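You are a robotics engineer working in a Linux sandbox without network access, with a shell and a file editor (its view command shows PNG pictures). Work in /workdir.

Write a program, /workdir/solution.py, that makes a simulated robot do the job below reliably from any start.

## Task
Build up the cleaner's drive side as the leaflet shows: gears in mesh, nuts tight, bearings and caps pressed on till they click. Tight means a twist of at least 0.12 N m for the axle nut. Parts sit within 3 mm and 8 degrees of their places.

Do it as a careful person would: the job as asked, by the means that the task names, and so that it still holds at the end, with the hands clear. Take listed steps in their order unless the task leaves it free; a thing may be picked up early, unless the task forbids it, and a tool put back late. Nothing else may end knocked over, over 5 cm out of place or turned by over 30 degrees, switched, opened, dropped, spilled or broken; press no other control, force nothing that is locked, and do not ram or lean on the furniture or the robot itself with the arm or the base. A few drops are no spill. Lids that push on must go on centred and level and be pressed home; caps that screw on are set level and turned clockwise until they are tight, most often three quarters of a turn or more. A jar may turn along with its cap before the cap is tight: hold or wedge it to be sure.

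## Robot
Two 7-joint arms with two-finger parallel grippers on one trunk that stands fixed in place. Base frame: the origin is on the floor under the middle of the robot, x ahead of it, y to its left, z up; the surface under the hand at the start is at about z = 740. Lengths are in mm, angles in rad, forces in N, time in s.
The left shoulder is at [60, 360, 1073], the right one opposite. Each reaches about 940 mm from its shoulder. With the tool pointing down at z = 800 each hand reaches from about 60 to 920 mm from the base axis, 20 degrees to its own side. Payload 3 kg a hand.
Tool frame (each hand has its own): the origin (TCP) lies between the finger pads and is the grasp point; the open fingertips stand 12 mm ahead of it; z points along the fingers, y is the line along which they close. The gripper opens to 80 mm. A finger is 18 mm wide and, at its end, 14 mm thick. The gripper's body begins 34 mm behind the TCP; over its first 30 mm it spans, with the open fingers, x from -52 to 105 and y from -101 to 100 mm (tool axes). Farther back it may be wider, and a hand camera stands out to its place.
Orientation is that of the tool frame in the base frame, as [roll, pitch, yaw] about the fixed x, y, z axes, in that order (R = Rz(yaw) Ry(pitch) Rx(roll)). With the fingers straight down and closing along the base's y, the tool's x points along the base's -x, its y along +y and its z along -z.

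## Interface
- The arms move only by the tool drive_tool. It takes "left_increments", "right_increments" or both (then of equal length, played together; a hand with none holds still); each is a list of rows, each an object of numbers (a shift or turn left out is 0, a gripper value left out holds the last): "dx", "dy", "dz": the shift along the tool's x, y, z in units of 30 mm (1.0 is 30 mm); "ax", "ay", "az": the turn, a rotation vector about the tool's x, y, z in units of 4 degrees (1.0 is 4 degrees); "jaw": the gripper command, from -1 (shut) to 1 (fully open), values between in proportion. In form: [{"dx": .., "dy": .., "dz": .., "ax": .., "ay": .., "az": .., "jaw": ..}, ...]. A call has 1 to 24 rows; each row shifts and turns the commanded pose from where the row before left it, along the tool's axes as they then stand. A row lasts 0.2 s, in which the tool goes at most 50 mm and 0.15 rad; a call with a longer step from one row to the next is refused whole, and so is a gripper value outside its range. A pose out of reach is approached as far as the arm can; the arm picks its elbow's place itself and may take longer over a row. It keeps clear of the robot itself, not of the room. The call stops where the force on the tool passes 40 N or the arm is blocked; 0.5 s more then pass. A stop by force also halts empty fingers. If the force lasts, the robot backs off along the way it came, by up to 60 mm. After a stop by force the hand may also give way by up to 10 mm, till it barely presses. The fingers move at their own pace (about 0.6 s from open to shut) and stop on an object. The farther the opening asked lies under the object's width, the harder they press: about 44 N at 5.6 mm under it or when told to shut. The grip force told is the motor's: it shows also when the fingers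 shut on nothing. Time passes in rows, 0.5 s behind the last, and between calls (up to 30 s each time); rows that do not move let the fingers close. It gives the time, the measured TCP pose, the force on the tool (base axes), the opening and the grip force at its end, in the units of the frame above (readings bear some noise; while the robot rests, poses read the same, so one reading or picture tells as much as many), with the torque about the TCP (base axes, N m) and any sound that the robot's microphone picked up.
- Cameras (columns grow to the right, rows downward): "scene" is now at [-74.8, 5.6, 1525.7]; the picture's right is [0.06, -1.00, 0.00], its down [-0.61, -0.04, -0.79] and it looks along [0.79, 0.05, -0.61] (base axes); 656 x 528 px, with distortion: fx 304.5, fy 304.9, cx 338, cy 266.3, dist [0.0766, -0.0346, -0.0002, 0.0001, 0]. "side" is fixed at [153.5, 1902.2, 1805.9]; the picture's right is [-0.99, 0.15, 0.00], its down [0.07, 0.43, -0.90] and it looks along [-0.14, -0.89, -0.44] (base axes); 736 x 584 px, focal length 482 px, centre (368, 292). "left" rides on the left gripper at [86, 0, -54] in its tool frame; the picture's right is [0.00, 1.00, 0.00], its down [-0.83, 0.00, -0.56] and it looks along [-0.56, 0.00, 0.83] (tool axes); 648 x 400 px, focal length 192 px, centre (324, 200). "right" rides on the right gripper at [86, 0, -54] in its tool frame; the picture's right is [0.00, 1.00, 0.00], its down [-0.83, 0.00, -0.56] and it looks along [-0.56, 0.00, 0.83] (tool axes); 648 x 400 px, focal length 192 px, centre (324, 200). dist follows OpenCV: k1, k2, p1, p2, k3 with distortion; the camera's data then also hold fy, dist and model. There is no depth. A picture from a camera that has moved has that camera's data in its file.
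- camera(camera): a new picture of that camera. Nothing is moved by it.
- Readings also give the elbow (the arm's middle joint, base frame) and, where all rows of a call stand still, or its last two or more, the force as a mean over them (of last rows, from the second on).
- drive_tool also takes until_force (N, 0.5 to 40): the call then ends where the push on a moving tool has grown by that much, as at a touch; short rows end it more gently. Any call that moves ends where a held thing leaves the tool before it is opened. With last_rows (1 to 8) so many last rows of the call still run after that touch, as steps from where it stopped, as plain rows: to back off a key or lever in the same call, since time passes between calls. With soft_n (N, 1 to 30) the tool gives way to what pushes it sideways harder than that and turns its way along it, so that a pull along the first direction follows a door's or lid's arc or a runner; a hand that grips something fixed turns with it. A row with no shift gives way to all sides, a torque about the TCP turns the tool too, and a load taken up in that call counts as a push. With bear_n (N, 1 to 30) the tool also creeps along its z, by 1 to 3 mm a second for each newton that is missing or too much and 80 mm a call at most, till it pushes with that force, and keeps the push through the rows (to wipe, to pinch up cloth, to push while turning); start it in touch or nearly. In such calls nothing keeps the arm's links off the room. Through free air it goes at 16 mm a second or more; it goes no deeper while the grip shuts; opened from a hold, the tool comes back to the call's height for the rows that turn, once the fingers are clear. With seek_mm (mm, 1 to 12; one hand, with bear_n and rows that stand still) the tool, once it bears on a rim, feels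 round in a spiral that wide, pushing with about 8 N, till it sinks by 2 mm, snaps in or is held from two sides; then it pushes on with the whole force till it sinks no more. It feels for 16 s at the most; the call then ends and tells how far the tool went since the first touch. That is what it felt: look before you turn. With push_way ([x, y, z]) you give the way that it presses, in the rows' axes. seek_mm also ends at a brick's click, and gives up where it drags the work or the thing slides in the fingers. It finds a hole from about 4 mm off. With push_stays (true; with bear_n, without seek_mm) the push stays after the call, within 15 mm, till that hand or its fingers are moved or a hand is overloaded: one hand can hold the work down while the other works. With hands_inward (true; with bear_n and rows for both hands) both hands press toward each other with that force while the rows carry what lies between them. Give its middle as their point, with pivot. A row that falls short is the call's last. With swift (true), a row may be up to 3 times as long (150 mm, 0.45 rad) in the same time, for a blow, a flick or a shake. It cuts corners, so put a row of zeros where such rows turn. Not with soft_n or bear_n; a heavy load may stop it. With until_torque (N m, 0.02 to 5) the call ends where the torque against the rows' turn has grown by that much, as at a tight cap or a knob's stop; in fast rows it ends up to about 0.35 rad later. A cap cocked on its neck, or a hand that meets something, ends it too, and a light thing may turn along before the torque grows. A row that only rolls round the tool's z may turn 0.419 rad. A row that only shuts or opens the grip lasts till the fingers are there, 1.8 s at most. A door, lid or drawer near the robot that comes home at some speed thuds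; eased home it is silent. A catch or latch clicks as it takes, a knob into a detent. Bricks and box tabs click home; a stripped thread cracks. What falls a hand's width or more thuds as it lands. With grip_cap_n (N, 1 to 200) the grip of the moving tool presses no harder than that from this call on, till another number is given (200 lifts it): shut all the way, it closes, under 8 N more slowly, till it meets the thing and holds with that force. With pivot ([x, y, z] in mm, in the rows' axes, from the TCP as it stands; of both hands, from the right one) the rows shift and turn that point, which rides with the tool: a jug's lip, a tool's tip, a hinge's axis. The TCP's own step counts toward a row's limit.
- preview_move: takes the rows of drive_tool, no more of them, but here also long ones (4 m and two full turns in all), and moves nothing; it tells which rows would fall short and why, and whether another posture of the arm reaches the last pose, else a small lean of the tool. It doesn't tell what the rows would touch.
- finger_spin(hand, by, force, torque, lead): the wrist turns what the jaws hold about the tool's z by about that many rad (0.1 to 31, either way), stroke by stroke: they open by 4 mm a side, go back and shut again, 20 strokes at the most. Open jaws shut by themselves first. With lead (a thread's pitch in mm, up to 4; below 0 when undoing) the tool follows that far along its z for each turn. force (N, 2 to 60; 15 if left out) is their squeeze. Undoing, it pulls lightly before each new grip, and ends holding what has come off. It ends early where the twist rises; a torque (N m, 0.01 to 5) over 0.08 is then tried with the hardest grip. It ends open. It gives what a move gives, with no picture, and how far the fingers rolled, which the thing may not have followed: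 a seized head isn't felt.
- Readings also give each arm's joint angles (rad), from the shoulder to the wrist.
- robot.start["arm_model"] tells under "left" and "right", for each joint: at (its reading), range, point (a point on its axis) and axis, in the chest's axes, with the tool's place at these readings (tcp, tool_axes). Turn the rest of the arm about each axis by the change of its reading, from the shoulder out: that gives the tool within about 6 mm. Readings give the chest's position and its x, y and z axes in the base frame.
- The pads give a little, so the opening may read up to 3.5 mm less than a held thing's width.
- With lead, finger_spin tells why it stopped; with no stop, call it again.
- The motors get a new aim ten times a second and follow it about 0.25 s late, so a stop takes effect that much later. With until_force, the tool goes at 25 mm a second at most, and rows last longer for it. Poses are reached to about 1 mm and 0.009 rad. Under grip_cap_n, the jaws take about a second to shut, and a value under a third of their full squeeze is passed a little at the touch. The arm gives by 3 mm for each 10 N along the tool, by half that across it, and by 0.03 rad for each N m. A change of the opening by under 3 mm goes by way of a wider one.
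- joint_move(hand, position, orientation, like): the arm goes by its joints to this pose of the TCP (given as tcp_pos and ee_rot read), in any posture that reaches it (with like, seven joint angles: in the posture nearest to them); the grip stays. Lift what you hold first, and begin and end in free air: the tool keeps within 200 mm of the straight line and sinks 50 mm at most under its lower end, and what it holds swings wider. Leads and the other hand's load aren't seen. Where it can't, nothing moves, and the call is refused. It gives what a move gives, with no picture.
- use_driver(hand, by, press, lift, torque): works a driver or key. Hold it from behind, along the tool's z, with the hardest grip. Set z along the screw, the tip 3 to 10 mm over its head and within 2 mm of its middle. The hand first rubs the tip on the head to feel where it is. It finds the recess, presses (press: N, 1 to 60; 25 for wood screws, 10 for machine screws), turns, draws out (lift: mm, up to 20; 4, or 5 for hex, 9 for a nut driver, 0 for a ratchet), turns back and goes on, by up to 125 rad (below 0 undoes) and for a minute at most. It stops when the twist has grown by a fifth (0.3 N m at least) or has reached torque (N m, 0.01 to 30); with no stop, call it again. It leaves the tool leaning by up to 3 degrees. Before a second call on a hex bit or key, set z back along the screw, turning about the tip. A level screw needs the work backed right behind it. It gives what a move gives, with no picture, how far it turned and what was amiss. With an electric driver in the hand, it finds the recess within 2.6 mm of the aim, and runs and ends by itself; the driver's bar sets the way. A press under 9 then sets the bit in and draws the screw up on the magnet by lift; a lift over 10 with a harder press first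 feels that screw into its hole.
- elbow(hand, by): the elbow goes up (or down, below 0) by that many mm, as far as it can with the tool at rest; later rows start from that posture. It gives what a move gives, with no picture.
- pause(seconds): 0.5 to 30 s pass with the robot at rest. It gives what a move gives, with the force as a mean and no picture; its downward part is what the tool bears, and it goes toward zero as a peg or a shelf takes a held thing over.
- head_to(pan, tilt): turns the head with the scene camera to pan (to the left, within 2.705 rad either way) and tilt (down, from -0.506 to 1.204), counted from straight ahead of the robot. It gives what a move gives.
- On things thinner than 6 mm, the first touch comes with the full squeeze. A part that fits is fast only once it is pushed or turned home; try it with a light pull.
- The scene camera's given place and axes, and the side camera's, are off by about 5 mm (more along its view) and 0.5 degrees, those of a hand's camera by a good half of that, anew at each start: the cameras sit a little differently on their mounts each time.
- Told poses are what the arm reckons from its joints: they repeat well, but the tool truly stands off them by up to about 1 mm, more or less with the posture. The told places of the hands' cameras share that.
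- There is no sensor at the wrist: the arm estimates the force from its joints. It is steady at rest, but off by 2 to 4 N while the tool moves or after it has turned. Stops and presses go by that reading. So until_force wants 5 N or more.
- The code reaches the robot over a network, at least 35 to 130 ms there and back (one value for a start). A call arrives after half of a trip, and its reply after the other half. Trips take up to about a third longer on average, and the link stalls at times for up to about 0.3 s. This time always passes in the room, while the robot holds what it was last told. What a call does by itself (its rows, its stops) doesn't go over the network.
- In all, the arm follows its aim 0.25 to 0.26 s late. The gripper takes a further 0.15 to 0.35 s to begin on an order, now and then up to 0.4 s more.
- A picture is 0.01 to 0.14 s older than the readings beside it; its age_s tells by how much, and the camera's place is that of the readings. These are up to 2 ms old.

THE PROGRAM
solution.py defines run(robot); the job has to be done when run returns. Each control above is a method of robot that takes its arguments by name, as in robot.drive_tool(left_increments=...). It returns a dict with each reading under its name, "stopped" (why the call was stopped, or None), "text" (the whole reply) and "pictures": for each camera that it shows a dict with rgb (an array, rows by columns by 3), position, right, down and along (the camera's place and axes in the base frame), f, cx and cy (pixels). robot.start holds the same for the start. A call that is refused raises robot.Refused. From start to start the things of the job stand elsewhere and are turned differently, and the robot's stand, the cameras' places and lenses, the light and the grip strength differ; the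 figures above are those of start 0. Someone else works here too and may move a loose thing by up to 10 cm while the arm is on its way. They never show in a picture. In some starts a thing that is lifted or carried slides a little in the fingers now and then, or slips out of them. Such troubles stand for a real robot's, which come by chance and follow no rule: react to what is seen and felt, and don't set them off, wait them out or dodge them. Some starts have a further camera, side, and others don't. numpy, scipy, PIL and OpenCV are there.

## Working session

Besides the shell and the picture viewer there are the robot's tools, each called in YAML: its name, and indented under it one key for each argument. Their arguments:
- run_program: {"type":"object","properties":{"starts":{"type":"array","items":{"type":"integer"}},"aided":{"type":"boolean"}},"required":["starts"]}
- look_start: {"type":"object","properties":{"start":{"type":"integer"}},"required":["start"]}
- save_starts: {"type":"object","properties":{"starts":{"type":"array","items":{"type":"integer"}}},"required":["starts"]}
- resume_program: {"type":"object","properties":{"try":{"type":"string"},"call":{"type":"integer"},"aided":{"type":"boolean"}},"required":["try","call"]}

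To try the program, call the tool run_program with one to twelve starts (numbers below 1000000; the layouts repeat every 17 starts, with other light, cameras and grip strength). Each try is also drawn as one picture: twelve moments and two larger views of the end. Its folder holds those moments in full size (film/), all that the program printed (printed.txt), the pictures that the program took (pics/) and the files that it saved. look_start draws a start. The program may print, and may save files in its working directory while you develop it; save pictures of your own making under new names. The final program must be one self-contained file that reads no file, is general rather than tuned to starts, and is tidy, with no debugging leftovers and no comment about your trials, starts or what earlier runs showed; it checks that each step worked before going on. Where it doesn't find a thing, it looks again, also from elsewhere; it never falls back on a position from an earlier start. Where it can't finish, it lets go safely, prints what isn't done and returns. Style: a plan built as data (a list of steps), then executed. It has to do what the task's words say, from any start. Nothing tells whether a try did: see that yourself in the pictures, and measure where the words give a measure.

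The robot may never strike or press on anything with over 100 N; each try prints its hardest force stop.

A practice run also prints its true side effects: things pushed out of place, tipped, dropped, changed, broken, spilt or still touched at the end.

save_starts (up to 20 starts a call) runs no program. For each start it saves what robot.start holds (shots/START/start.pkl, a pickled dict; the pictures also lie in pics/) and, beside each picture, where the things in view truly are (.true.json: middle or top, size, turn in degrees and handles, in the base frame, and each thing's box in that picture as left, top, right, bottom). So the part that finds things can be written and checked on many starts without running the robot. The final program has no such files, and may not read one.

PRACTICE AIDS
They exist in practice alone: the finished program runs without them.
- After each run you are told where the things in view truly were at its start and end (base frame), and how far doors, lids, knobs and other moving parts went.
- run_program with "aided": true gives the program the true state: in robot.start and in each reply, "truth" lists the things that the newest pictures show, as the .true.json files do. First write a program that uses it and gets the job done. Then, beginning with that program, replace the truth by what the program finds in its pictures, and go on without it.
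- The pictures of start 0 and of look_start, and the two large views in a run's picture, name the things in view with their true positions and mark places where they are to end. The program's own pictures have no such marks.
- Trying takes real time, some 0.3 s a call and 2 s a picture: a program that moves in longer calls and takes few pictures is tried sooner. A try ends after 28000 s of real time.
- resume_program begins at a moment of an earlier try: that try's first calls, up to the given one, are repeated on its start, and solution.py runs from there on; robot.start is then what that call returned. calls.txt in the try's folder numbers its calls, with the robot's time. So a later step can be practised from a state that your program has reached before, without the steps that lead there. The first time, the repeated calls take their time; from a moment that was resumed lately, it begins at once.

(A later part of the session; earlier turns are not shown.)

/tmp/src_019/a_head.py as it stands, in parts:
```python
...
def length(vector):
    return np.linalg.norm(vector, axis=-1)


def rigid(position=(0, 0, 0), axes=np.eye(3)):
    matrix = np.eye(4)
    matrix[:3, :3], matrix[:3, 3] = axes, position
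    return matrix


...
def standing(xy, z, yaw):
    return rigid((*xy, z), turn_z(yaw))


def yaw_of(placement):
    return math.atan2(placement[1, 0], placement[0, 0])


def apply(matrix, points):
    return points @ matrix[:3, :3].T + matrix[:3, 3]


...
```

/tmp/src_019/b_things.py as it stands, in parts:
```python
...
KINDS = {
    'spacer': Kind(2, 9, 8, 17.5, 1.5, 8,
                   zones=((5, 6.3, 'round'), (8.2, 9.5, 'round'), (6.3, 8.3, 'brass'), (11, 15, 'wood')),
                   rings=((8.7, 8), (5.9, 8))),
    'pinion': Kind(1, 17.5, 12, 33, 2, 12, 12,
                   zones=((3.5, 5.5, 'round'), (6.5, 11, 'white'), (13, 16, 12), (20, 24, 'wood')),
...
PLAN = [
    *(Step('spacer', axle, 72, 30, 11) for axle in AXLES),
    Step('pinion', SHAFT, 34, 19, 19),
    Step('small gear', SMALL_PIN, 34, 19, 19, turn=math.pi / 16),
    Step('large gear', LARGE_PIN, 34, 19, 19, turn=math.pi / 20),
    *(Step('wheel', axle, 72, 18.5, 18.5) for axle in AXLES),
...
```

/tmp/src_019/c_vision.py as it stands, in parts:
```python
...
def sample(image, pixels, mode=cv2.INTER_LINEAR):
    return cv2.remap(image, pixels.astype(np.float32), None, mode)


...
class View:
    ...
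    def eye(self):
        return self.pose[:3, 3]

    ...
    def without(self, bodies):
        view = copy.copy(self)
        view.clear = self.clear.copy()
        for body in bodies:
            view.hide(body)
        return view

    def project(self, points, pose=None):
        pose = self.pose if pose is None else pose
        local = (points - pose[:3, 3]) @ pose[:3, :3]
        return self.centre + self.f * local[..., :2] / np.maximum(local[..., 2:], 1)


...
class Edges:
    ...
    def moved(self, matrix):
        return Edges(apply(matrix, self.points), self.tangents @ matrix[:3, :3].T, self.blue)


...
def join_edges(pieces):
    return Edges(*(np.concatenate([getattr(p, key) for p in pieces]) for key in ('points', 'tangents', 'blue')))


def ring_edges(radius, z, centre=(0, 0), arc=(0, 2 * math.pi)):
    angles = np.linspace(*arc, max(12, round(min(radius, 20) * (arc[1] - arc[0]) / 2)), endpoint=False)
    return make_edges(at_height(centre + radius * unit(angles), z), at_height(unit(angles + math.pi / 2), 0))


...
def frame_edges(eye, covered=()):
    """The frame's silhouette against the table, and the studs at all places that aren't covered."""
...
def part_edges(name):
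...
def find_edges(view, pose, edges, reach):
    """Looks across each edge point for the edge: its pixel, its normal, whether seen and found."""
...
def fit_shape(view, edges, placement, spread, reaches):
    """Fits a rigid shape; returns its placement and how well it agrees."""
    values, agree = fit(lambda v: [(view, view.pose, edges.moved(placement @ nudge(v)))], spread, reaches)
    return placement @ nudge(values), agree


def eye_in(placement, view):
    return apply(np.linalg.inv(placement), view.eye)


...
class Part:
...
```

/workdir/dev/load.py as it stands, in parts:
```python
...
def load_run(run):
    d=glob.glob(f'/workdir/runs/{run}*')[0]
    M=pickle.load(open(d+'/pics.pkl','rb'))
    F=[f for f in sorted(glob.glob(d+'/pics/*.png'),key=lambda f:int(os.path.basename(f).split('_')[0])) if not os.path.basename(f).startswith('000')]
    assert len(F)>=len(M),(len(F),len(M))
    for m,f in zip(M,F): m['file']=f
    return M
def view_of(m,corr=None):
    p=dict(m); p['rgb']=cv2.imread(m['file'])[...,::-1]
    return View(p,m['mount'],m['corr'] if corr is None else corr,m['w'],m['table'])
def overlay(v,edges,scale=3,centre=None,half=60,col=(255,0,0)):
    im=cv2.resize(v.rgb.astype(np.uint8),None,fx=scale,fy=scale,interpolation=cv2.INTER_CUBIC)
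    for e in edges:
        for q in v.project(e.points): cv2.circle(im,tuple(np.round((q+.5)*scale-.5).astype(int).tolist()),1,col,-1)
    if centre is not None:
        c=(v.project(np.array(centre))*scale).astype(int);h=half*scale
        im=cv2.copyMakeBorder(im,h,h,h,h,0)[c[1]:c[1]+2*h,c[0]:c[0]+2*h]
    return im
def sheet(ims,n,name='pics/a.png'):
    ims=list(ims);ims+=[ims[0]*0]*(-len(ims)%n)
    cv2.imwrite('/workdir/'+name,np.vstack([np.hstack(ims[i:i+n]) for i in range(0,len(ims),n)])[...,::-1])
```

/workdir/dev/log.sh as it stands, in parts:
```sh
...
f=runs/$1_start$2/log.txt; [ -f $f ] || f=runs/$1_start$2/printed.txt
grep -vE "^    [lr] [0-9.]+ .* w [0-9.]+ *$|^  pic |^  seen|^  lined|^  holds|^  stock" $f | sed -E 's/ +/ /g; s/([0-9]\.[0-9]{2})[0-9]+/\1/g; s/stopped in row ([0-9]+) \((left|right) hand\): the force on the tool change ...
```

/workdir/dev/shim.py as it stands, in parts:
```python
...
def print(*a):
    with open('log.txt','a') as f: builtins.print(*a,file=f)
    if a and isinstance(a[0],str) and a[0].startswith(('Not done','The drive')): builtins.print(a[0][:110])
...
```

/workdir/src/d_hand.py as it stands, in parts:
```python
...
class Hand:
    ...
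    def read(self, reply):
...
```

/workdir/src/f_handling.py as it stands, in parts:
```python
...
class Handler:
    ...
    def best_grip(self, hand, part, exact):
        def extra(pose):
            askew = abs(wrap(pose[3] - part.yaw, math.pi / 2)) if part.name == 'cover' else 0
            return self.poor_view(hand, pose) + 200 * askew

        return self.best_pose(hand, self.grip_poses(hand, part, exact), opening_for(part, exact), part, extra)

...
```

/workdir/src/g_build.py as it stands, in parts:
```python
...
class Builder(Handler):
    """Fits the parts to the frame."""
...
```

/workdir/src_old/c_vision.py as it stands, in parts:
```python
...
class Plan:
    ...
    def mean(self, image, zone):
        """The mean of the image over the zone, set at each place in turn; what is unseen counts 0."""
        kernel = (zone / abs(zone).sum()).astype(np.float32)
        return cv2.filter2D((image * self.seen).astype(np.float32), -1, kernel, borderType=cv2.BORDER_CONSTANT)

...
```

```bash
cd /workdir && f(){ sed -E 's/ +/ /g; s/ q \[[^]]*\]//; s/([0-9]\.[0-9]{2})[0-9]+/\1/g; s/stopped in row [0-9]+ \((left|right) hand\): //; s/; the commanded pose is now the measured one//; s/the force on the tool changed.*/TOUCH/;s/the (left|right) tool went since the first touch//' | cut -c1-${1:-230}; }; sed -n '/== 24 do/,/== 26/p' runs/019_start0/log.txt | grep -E "pick|gripped|in hand|left [0-9-]|seek|frame \[|lined" | f 300 | head -14;  echo; sed -n '/== 40 do/,/== 48/p' runs/019_start0/log.txt | grep -E "pick|gripped|in hand| left [0-9-]|seek|frame \[|proud|pressed|trying|  pin " | f 250 | head -44; grep -h "in hand" runs/019_start0/log.txt | f | awk '{printf "%s;", $0}' | sed 's/ in hand//g'
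```

```text
 pick nut right [ 559.59 -223.45] 0.0 cost 5.50e-12
 gripped [-0.03 -0.41 15.45] 25.7
 frame [ 749.5 -123.08 740.29] -86.25 moved [-0.07 -0.38] 0.81
 in hand [-0.03 0.25 15.45] [-2.5 1.41 -0.06] 0.41
 lined up [0. 0.23]
 left 6.80
 r 713.7 [ 755.2 -218.2 90.65] [-46.4 0.1] f [2.4, 1.1, 6.2] w 25.7 {'bear_n': 10, 'seek_mm': 3} : [-0.7, -4.2, -0.3]
 left 5.20
 r 720.7 [ 753.5 -220.3 90.55] [-46.1 -0.1] f [0.4, -0.4, 1.1] w 25.7 {'bear_n': 10, 'seek_mm': 3} : [-1.7, -2.3, 0.0] | it sank and bears again, or is held from two sides
 left 5.10
 r 728.4 [ 752.6 -222.6 90.65] [-45.9 -0.1] f [0.0, 0.2, 0.5] w 25.7 {'bear_n': 10, 'seek_mm': 3} : [-0.8, -2.5, 0.0] | it sank and bears again, or is held from two sides
 left 5.20
 r 736.4 [ 747.9 -224.8 90.65] [-45.9 -0.1] f [-0.5, -1.4, 0.9] w 25.7 {'bear_n': 10, 'seek_mm': 3} : [-4.8, -2.0, 0.1] | it sank and bears again, or is held from two sides
 left 5.20

 pick cap right [ 773.49 -374.9 ] 0.0 cost 2.87e-11
 gripped [ 0.17 0.14 14.55] 14.9
 frame [ 746.24 -137.76 740.2 ] -91.11 moved [-1.5 0.42] 1.0
 pin [0.52 0.21] 0.75
 in hand [ 0.17 0.25 14.55] [-2.14 0.02 -0.09] 0.67
 left 4.09
 r 1301.9 [ 791.4 -143.6 59.55] [169.4 0. ] f [0.1, -0.1, 2.1] w 14.9 {'bear_n': 10, 'seek_mm': 3} : [2.4, -0.2, -6.2] | heard: snap | it sank and bears again, or is held from two sides
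 left -1.90
 proud -0.05
 pressed -0.14
a move was refused (32 is not a number from 1 to 30): trying again
 pick cap right [665.14 147.4 ] -0.0 cost 106.36
 gripped [ 0.22 0.36 14.95] 15.2
 frame [ 746.77 -137.33 740.15] -91.07 moved [0.53 0.44] 1.0
 pin [ 0.15 -0.29] 0.67
 in hand [ 0.22 0.25 14.95] [-2.2 1.41 -0.08] 0.92
 left 9.00
 r 1354.7 [ 786.6 -141.9 70.95] [168.2 -0.1] f [0.1, -2.9, 9.5] w 15.2 {'bear_n': 10, 'seek_mm': 3} : [-2.6, 0.6, 0.0]
 left 9.20
 r 1372.9 [ 782.3 -140.7 70.75] [168.3 -0.4] f [-1.7, -2.5, 8.5] w 15.2 {'bear_n': 10, 'seek_mm': 3} : [-3.6, 0.0, -0.1]
 left 8.90
 r 1391.2 [ 782.1 -142.8 70.95] [168.5 -0.3] f [3.2, 2.2, 6.1] w 15.2 {'bear_n': 10, 'seek_mm': 3} : [0.4, -3.3, -0.1]
 left 8.90
 r 1409.5 [ 777.8 -143.8 70.85] [168.2 -0.3] f [2.9, -4.2, 8.3] w 15.2 {'bear_n': 10, 'seek_mm': 3} : [-2.6, -0.7, -0.1]
 left 8.80
 r 1421.1 [ 776. -146.2 58.35] [168.7 0.1] f [-2.1, -0.2, 0.9] w 15.2 {'bear_n': 10, 'seek_mm': 3} : [-0.3, -3.6, -12.6] | it sank and bears again, or is held from two sides
the cap does not go onto its place: trying again
 pick cap right [ 638. -150.82] 0.0 cost 0.06
 gripped [-0.16 0.14 13.95] 15.2
 frame [ 750.68 -136.93 740.09] -90.79 moved [3.91 0.4 ] 0.99
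 pin [ 0.24 -0.24] 0.42
 in hand [-0.16 0.25 13.95] [-1.83 -0.1 -0.06] 0.58
 left 9.50
 r 1470.5 [ 790.7 -142.1 70.25] [170. -0.] f [0.9, -3.5, 7.4] w 14.9 {'bear_n': 10, 'seek_mm': 3} : [-2.9, 0.4, -0.1]
 left 9.20
 r 1488.9 [ 789.9 -144.2 70.15] [169.6 -0.5] f [0.1, -0.4, 8.4] w 14.9 {'bear_n': 10, 'seek_mm': 3} : [0.2, -3.5, -0.1]
 left 9.20
 r 1507.3 [ 789. -147.7 70.15] [170. -0.1] f [2.2, 1.8, 7.9] w 14.9 {'bear_n': 10, 'seek_mm': 3} : [-0.3, -3.6, -0.1]
 left 9.20
 r 1525.5 [ 788.3 -151.1 70.05] [169.7 -0.1] f [4.1, -0.2, 8.6] w 14.9 {'bear_n': 10, 'seek_mm': 3} : [-0.1, -3.2, -0.1]
 left 9.10
 r 1537.3 [ 780.1 -148.2 68.85] [169.6 -0.2] f [-6.7, -0.5, 8.8] w 14.9 {'bear_n': 10, 'seek_mm': 3} : [-7.2, 3.4, -1.5]
the cap does not go onto its place: trying again
 pick cap right [ 650.44 -130.55] 0.0 cost 6.27
 [ 0.11 0.25 13.95] [-0.55 -0.27 -0.02] 0.68; [-0.44 0.25 13.75] [-0.48 -1.14 0.03] 0.65; [ 0.12 0.25 14.35] [1.26 1.05 0.05] 0.63; [ 0.01 0.25 13.85] [-0.57 1.1 -0.36] 0.84; [-0.01 0.25 14.25] [ 0.45 1.22 -0.5 ] 0.78; [ 0. 0.25 46.75] [-0.71 1.2 0.72] 0.61; [ 0.94 0.25 46.55] [-1.41 -1.11 0.59] 0.72; [ 0.2 0.25 14.05] [ 0.67 -0.88 -0.23] 0.64; [-0.31 0.25 14.15] [ 0.34 -0.99 -0.2 ] 0.67; [-0.03 0.25 15.45] [-2.5 1.41 -0.06] 0.41; [ 0.34 0.25 15.35] [-1.54 0.23 0.14] 0.96; [-0.79 0.25 14.95] [-1.3 -1.12 0.11] 0.9; [ 0.14 0.25 16.95] [-0.85 1.08 -0.29] 0.88; [ 1.15 -0.15 17.15] [-1.48 -0.24 -0.02] 0.72; [-0.34 0.25 21.55] [ 0.48 -0.41 -0.44] 0.56; [ 0.01 0.25 14.65] [-0.44 0.22 0.03] 0.5; [-0.59 -0.15 14.55] [0.43 0.06 0.03] 0.42; [ 0.17 0.25 14.55] [-2.14 0.02 -0.09] 0.67; [ 0.22 0.25 14.95] [-2.2 1.41 -0.08] 0.92; [-0.16 0.25 13.95] [-1.83 -0.1 -0.06] 0.58; [ 0.8 0.25 14.95] [-2.58 -0.09 -0.08] 0.5;
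```

```bash
cd /workdir && cat >> dev/load.py <<'EOF'

def state_of(run,i):
    d=glob.glob(f'/workdir/runs/{run}*')[0]; s=int(d.split('start')[1].split('_')[0])
    S=pickle.load(open(d+'/states.pkl','rb'))[i]
    class R: start=pickle.load(open(f'/workdir/shots/{s%17}/start.pkl','rb'))
    b=Builder(R); P=b.place
    P.table,P.frame,P.back,P.extent=S['table'],S['frame'],S['back'],S['extent']
    P.loose=[Part(*p) for p in S['loose']]; P.fitted=[PLAN[i] for i in S['fitted']]
    for h,d in zip(b.hands,S['hands']):
        d=dict(d); d.pop('_load',None); h.__dict__.update(d)
    return b
EOF
cat > dev/x.py <<'EOF'
exec(open('/workdir/dev/load.py').read())
b=state_of('019_start6',39);P=b.place
print([(p.name,p.xy,p.score) for p in P.loose], P.frame[:2,3], math.degrees(yaw_of(P.frame)))
for p in P.loose:
    for h in b.hands: print(p.name,h.side,b.best_grip(h,p,True),b.best_grip(h,p,False))
M=load_run('019_start0')
for i,m in enumerate(M):
    if m['clock']>1270 and m['clock']<1330: print(i,m['who'],m['clock'],m['load'] and m['load'][0])
EOF
python3 dev/x.py; grep -n "gripped\|pick cap" runs/019_start6/log.txt | tail -12 | cut -c1-100
```

```text
[('cap', array([650.84, 145.91]), np.float32(0.7225176)), ('cap', array([648., 135.]), np.float32(0.947999))] [730.28  75.82] -89.22172740556948
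cap left (np.float64(inf), array([651.09, 146.35, 754.9 ,  -3.67,   0.  ])) (np.float64(inf), array([651.09, 146.35, 754.9 ,  -3.67,   0.  ]))
cap right (np.float64(inf), array([651.24, 146.14, 754.9 ,  -1.05,   0.  ])) (np.float64(inf), array([651.24, 146.14, 754.9 ,  -1.05,   0.  ]))
cap left (np.float64(inf), array([648.26, 135.44, 754.9 ,  -3.67,   0.  ])) (np.float64(inf), array([648.26, 135.44, 754.9 ,  -3.67,   0.  ]))
cap right (np.float64(inf), array([648.4 , 135.23, 754.9 ,  -1.05,   0.  ])) (np.float64(inf), array([648.4 , 135.23, 754.9 ,  -1.05,   0.  ]))
108 mount<do 1272.7 None
109 look_at<examine 1281.6 None
110 look_at<mount 1295.8 cap
111 mount<do 1298.0 cap
112 look_at<examine 1323.0 None
524:  gripped [ 0.53  0.03 16.1 ] 25.8
569:  gripped [ 0.29 -0.96 16.9 ] 31.6
602:  gripped [ 0.21  0.29 16.5 ] 30.9
631:  gripped [ 0.11  0.39 21.4 ] 9.2
658:  pick cap right [ 678.41 -290.67] -0.0 cost 8.193445921733655e-14
662:  gripped [ 0.37  0.22 14.4 ] 15.3
697:  pick cap left [652.7  260.33] -0.0 cost 2.032188088029359
701:  gripped [-0.33  0.41 15.  ] 15.0
711:  pick cap left [650.32 260.64] 0.0 cost 1.0000000000466933
715:  gripped [-0.51  0.91 14.5 ] 15.0
749:  pick cap left [ 594.37 -179.8 ] -0.0 cost 5.760458776649102e-11
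753:  gripped [ 0.31  0.98 14.3 ] 15.0
```

```bash
cd /workdir && cat > dev/x.py <<'EOF'
exec(open('/workdir/dev/load.py').read())
ims=[]
for run in ('019_start0','019_start7','019_start11'):
  M=load_run(run)
  for i,m in enumerate(M):
    if m['who'].startswith('mount') and m['load'] and m['load'][0] in('nut','cap') and len(ims)<12 and (run=='019_start0' or len(ims)%3!=9):
        v=view_of(m);P=v.tool@m['load'][1]
        im=overlay(v,[part_edges(m['load'][0]).moved(P)],4,P[:3,3]+(0,0,7),45,(0,255,0))
        cv2.putText(im,f"{run[-2:]} {i} {m['clock']}",(5,20),0,.6,(255,255,0),2); ims.append(im)
sheet(ims,4)
EOF
python3 dev/x.py
```

```text
(no output)
```

View /workdir/pics/a.png

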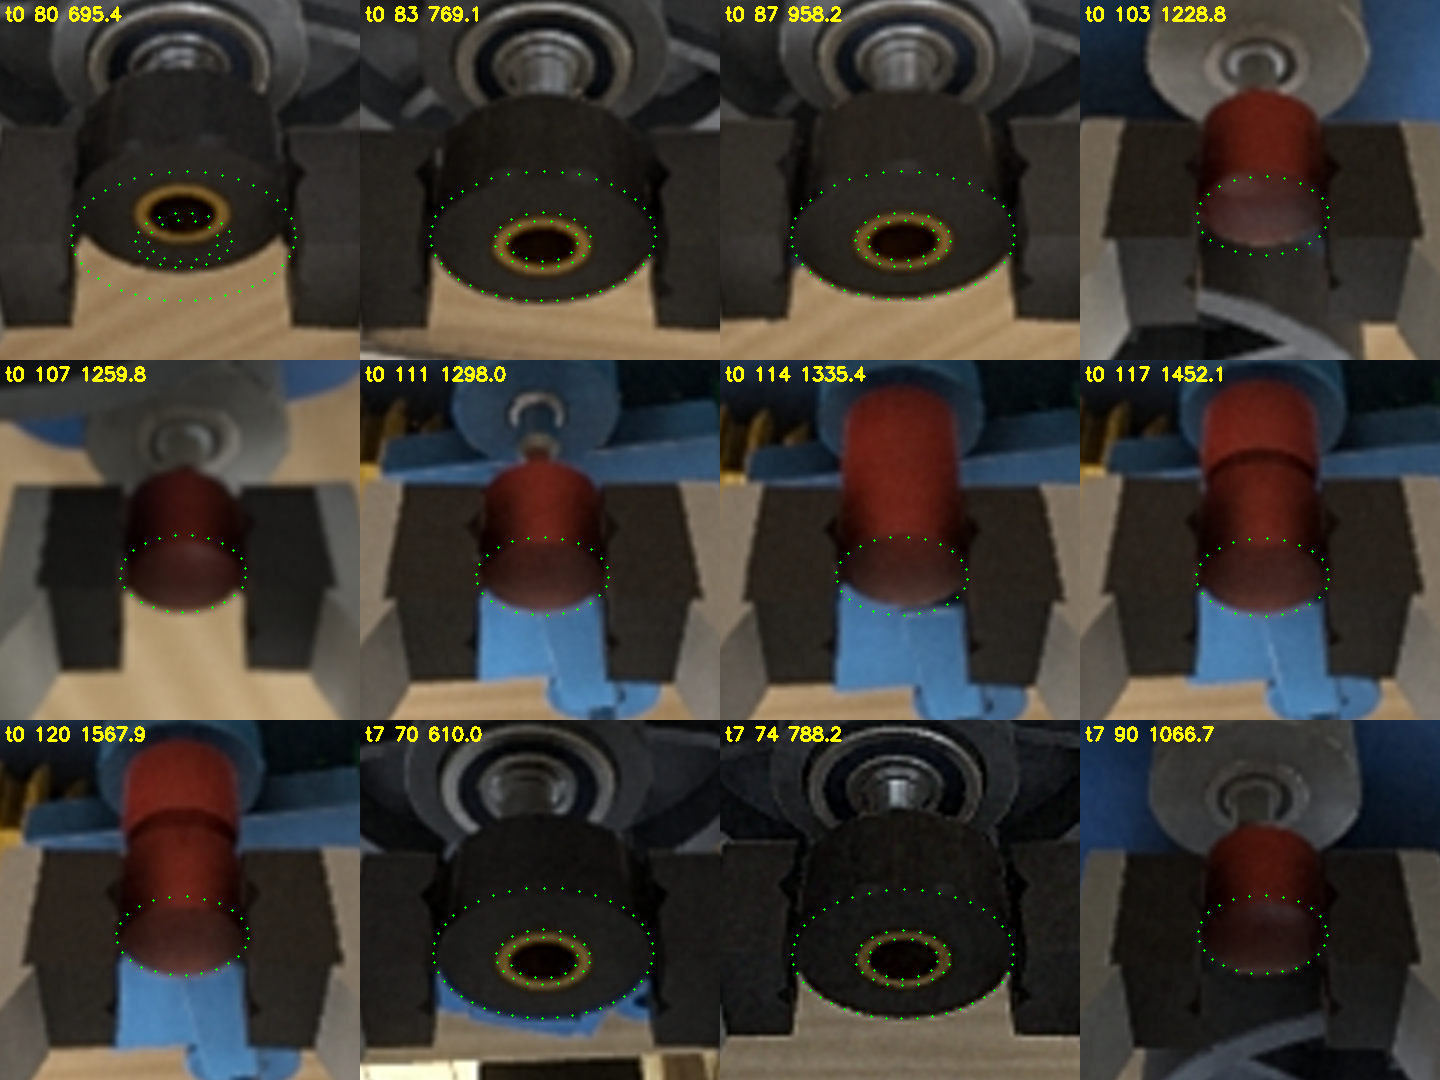

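```bash
cd /workdir && cat > dev/x.py <<'EOF'
exec(open('/workdir/dev/load.py').read())
def held_edges(name,eye):
    kind=KINDS[name]; pieces=[part_edges(name)]
    if kind.zones and not kind.teeth:
        b=math.atan2(eye[1],eye[0]); pieces.append(ring_edges(kind.rings[0][0],0,arc=(b-0.9,b+0.9)))
    return join_edges(pieces)
def sharp(view,edges):
    px=view.project(edges.points); al=view.project(edges.points+0.1*edges.tangents)-px
    n=al[:,::-1]*(-1,1)/(length(al)[:,None]+1e-9)
    lines=px[:,None]+np.array([-.8,.8])[:,None]*n[:,None]
    s=sample(view.tint,lines); seen=sample(view.clear,lines).min(1)>.99
    d=length(s[:,1]-s[:,0])
    return np.sum(np.tanh(d/0.25)*seen*abs(n[:,1]))/max(np.sum(seen*abs(n[:,1])),5)
R={}
for s in (0,7,6,5,13,11):
  M=load_run(f'019_start{s}')
  for i,m in enumerate(M):
    if m['who'].startswith('mount') and m['load']:
        v=view_of(m);P=v.tool@m['load'][1];name=m['load'][0]
        E=held_edges(name,eye_in(P,v))
        dz=np.arange(-4,10.1,.25)
        sc=np.array([sharp(v,E.moved(P@rigid((0,0,-d)))) for d in dz])
        k=sc.argmax(); second=sc[abs(dz-dz[k])>1.6].max()
        P2,ag=fit_shape(v,E,P@rigid((0,0,-dz[k])),(0.7,0.7,0.7,.001,.001,.02),(2,1.5))
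        d=(np.linalg.inv(v.tool)@P2)[:3,3]-m['load'][1][:3,3]
        R.setdefault(name,[]).append(f"{s}{m['side'][0]}:{dz[k]:.1f}/{second/sc[k]:.2f} y{d[1]:+.1f}")
for n in R: print(n,' '.join(R[n]))
EOF
python3 dev/x.py
```

```text
spacer 0r:1.8/0.75 y-0.1 0r:1.2/0.88 y+0.0 7r:-1.5/0.75 y-0.1 7l:0.2/0.89 y+0.2 6r:-1.2/0.86 y-0.2 6l:-0.2/0.90 y+0.2 5l:-1.5/0.89 y+0.1 5l:-1.0/0.93 y-0.0 13r:-0.8/0.82 y-0.2 13l:-0.5/0.80 y+0.2 11l:-1.0/0.75 y+0.1 11r:-0.2/0.78 y+0.1
pinion 0r:0.8/0.79 y-0.0 7l:0.2/0.77 y-0.2 6l:0.5/0.63 y-0.2 5l:0.0/0.71 y-0.1 13l:0.5/0.68 y+0.4 11l:-0.2/0.63 y+0.2
small gear 0r:0.2/0.79 y-0.1 7l:-0.2/0.87 y+0.0 6l:0.0/0.75 y+0.1 5l:-0.5/0.80 y+0.1 13l:0.2/0.78 y+0.0 11l:-1.2/0.79 y+0.1
large gear 0r:0.8/0.94 y-0.1 7l:-0.5/0.86 y+0.0 6l:0.2/0.92 y+0.1 5l:-0.8/0.86 y+0.2 13l:-0.2/0.88 y+0.1 11r:0.2/0.85 y+0.1
wheel 0r:1.5/0.76 y+0.3 0r:-0.2/0.66 y-0.0 7r:0.0/0.62 y+0.1 7l:0.2/0.71 y+0.1 6r:-2.0/0.75 y-0.1 6l:0.5/0.69 y+0.3 5l:0.2/0.74 y+0.2 13r:-0.8/0.77 y+0.0 13l:0.5/0.71 y+0.1 11l:-0.5/0.64 y+0.1 11r:2.0/0.86 y-0.0
bearing 0r:-0.2/0.82 y-0.1 0r:0.5/0.69 y-0.4 7r:-0.5/0.81 y-0.1 7l:-0.2/0.79 y+0.1 6r:0.2/0.71 y+0.1 6l:-0.5/0.81 y+0.1 13r:0.0/0.73 y+0.0 13l:-0.5/0.78 y+0.1 11l:-0.8/0.71 y+0.0 11r:-0.8/0.76 y+0.0
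nut 0r:3.5/0.79 y-0.1 0r:-0.8/0.74 y-0.1 0r:-0.2/0.72 y+0.1 7r:-0.5/0.76 y+0.0 7l:0.0/0.80 y+0.1 6r:-0.5/0.75 y-0.1 6l:0.0/0.79 y+0.0 13r:0.0/0.78 y+0.0 13l:-0.5/0.85 y-0.0 11l:-1.0/0.70 y-0.0 11r:-0.2/0.80 y-0.0
roller 0r:0.2/0.68 y-0.1 0l:-0.5/0.51 y+0.0 7r:-0.2/0.80 y+0.0 7l:0.2/0.74 y-0.1 6r:0.2/0.82 y+0.1 6l:0.5/0.45 y+0.2 13r:0.2/0.48 y+0.0 13l:0.5/0.69 y-0.1 11l:-0.5/0.55 y+0.0 11r:0.5/0.77 y-0.1
cover 0r:0.2/0.67 y-0.2 7l:1.2/0.86 y+0.4 6l:1.5/0.82 y-0.0 13l:0.2/0.81 y+0.1 11l:-2.2/0.99 y-0.0
cap 0r:1.0/0.56 y-0.0 0l:-0.8/0.73 y-0.0 0r:-0.5/0.81 y-0.1 0r:1.0/0.68 y+0.0 0r:-0.5/0.97 y-0.1 0r:-1.0/0.97 y-0.1 7r:-0.8/0.69 y-0.4 7l:0.2/0.77 y-0.3 7l:0.2/0.70 y+0.2 7r:-2.0/0.87 y-0.1 6r:-0.8/0.75 y-0.0 6l:0.5/0.72 y+0.2 6l:0.0/0.60 y+0.1 13r:-0.2/0.69 y-0.0 13l:-1.2/0.90 y+0.2 13l:-0.2/0.75 y+0.0 13r:-0.2/0.70 y-0.0 11l:-0.5/0.75 y+0.3 11r:0.2/0.83 y-0.3 11r:0.5/0.74 y-0.0 11l:-0.8/0.64 y+0.1
```

```bash
cd /workdir && cat > dev/x.py <<'EOF'
exec(open('/workdir/dev/load.py').read())
import builtins
def print(*a,**k): pass
R={}
for s in (0,7,6,5,13,11):
  M=load_run(f'019_start{s}'); b=state_of(f'019_start{s}',1); P=b.place
  for i,m in enumerate(M):
    if m['who'].startswith('mount') and m['load'] and m['clock']<1300:
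        v=view_of(m);name=m['load'][0]; h=b.hands[m['side']=='right']
        P.table=m['table'];P.fitted=[PLAN[k] for k in m['fitted']]
        L=v.tool@m['load'][1]
        step=min((t for t in PLAN if t.name==name),key=lambda t:length(apply(m['frame'],np.array([*t.place,0]))[:2]-L[:2,3]))
        t0=apply(m['frame'],np.array([*step.place,0]))[:2]
        vv=v.without([apply(m['frame']@standing(t.place,t.seat,t.turn),KINDS[t.name].hull) for t in P.fitted]+[apply(L,KINDS[name].hull)])
        E=frame_edges(eye_in(m['frame'],v),{t.place for t in P.fitted})
        F,ag=fit_shape(vv,E,m['frame']@standing((1.5,-1.5),0,0.01),(6,6,.3,.001,.001,.05),(12,8,5,3,2,2))
        n=find_edges(vv,vv.pose,E.moved(F),2)[2].sum()
        d=(apply(F,np.array([*step.place,0]))[:2]-t0)@v.tool[:2,:2]
        R.setdefault(name,[]).append((*d,ag,n))
for n in R:
    a=np.array(R[n]); builtins.print(n,len(a),'mean',a[:,:2].mean(0),'sd',a[:,:2].std(0),'max',abs(a[:,:2]).max(0),'agree min',a[:,2].min().round(2),'n',a[:,3].min(),a[:,3].mean().round())
EOF
python3 dev/x.py
```

```text
spacer 12 mean [-0.22 -0.08] sd [0.3  0.18] max [0.67 0.34] agree min 0.7 n 252.0 472.0
pinion 6 mean [0.14 0.23] sd [0.27 0.18] max [0.58 0.46] agree min 0.85 n 276.0 288.0
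small gear 6 mean [-0.07 -0.01] sd [0.44 0.16] max [0.8  0.21] agree min 0.72 n 89.0 203.0
large gear 6 mean [-0.47 -0.01] sd [0.29 0.14] max [0.85 0.25] agree min 0.77 n 75.0 116.0
wheel 11 mean [0.09 0.  ] sd [0.78 0.2 ] max [2.53 0.38] agree min 0.77 n 111.0 216.0
bearing 10 mean [-0.28 -0.02] sd [0.3  0.23] max [0.87 0.39] agree min 0.82 n 187.0 240.0
nut 11 mean [-0.42 -0.19] sd [0.43 0.51] max [1.22 1.58] agree min 0.79 n 201.0 285.0
roller 10 mean [-0.2  -0.15] sd [0.22 0.26] max [0.59 0.53] agree min 0.9 n 52.0 52.0
cover 5 mean [-0.82  0.23] sd [0.2 0.3] max [1.1  0.75] agree min 0.76 n 127.0 132.0
cap 18 mean [-0.1  -0.39] sd [0.53 1.49] max [1.11 6.25] agree min 0.33 n 5.0 76.0
```

```bash
cd /workdir && grep -h "calibrated" runs/019*/log.txt | sed -E 's/np.float64//g; s/ +/ /g' | cut -c1-120; python3 - <<'EOF'
import re,glob,collections,numpy as np
for f in sorted(glob.glob('/workdir/runs/019*/log.txt')):
    L=open(f).read().split('\n')
    st=[l for l in L if l.startswith('  stock')]
    out=[]
    for l in st[:2]:
        P=eval(l[8:]); c=collections.Counter(p[0] for p in P); out.append((len(P),min(p[3] for p in P)))
    q3=[abs(float(re.search(r' q \[([^]]*)\]',l).group(1).split()[2])) for l in L if ' q [' in l]
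    print(f[-16:-8],out,np.percentile(q3,[50,75,90,100]))
EOF
grep -A3 "nut slipped" runs/019_start7/log.txt >/dev/null; grep "stock" runs/019_start7/log.txt | tail -1 | grep -o "('nut[^)]*)"; grep -B3 "slipped" runs/019_start0/log.txt | sed -E 's/ +/ /g; s/ q \[[^]]*\]//' | cut -c1-150;  grep "stock" runs/019_start0/log.txt | sed -n 3,4p | grep -o "('\(wheel\|bearing\)[^)]*)"
```

```text
 calibrated left [(0.78), (0.58)] [-1.75 1.97 -1.31] [-0.25 -0.31 0.32] [ 782.81 -103.54 740.36] -86.42754035964181
 calibrated right [(0.78), (0.62)] [-1.66 1.96 1.55] [ 0.22 0.18 -0.22] [ 781.01 -102.81 740.27] -86.29983324942559
 calibrated left [(0.58), (0.79)] [-1.65 -0.08 3.26] [ 0.03 -0.36 -0.08] [735.17 -28.94 740.11] 173.60015415844555
 calibrated right [(0.79), (0.66)] [-4.3 0.16 -3.22] [ 0.26 -0.06 0.36] [734.22 -29.67 740.03] 173.58169755167236
 calibrated left [(0.78), (0.62)] [-2.41 -0.67 -1.16] [-0.29 -0.19 -0.03] [769.65 14.88 740.07] -90.01940569325255
 calibrated right [(0.78), (0.61)] [-2.27 0.99 2.7 ] [0.21 0.12 0.22] [771.02 13.78 739.95] -90.07929161894283
 calibrated left [(0.79), (0.64)] [ 1.08 0.09 -5.89] [ 0.17 -0.09 0.14] [856.67 13.1 739.97] 86.47052743957393
 calibrated right [(0.81), (0.64)] [3.29 2.48 0.48] [0.1 0.14 0.13] [856.84 12.45 739.92] 86.45086817232179
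 calibrated left [(0.37), (0.76)] [-0.53 3.84 7.92] [-0.11 0.09 -0.17] [770.93 14.67 740.46] -89.94200882950025
 calibrated right [(0.76), (0.59)] [ 2.18 2.18 -5.48] [ 0.1 0.26 -0.09] [770.77 15.12 740.3 ] -90.06340909390407
 calibrated left [(0.65), (0.79)] [-1.06 -0.41 0.19] [-0.11 -0.04 0.09] [802.14 -28.71 739.97] -92.1809206644655
 calibrated right [(0.78), (0.6)] [-1.65 1.87 -0.69] [ 0.19 0.24 -0.11] [802.03 -30.18 739.88] -92.05679169702739
9_start0 [(18, 0.54), (18, 0.65)] [0.2 0.3 0.5 2. ]
_start11 [(18, 0.53), (18, 0.56)] [0.3 0.4 0.5 1.8]
_start13 [(18, 0.41), (18, 0.49)] [0.2 0.3 0.5 2.1]
9_start5 [(18, 0.55), (18, 0.65)] [0.3 0.3 0.4 0.8]
9_start6 [(18, 0.5), (18, 0.64)] [0.2 0.3 0.5 2. ]
9_start7 [(18, 0.63), (18, 0.62)] [0.2 0.4 0.6 1.9]
('nut', 674.0, 358.0, 0.74)
('nut', 780.0, -196.0, 0.68)
 gripped [-6.11 0.4 47.36] 37.5
 l 224.1 [840.2 236.5 61.85] [-157.1 -8. ] f [2.7, -1.2, -1.3] w 37.5 
 l 226.6 [809.2 200.2 58.05] [-157.1 -8. ] f [0.9, 1.4, -0.9] w 0.0 stopped in row 7 (left hand): the held thing left the tool; the commanded pose is 
the wheel slipped from the fingers: trying again
--
 gripped [-3.83 0.06 15.49] 24.5
 l 299.4 [845.8 125. 27.45] [-210. -16.] f [0.1, -0.5, 1.4] w 24.5 
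 l 302.8 [609.3 160. 26.65] [-210. -16.] f [-0.3, -1.0, 1.0] w 0.0 
the bearing slipped from the fingers: trying again
('bearing', 566.0, -323.0, 0.81)
('wheel', 693.0, -366.0, 0.79)
('bearing', 847.0, 125.0, 0.69)
('wheel', 808.0, 210.0, 0.69)
('bearing', 566.0, -323.0, 0.82)
('wheel', 694.0, -367.0, 0.78)
('wheel', 809.0, 210.0, 0.68)
('bearing', 609.0, 161.0, 0.63)
```

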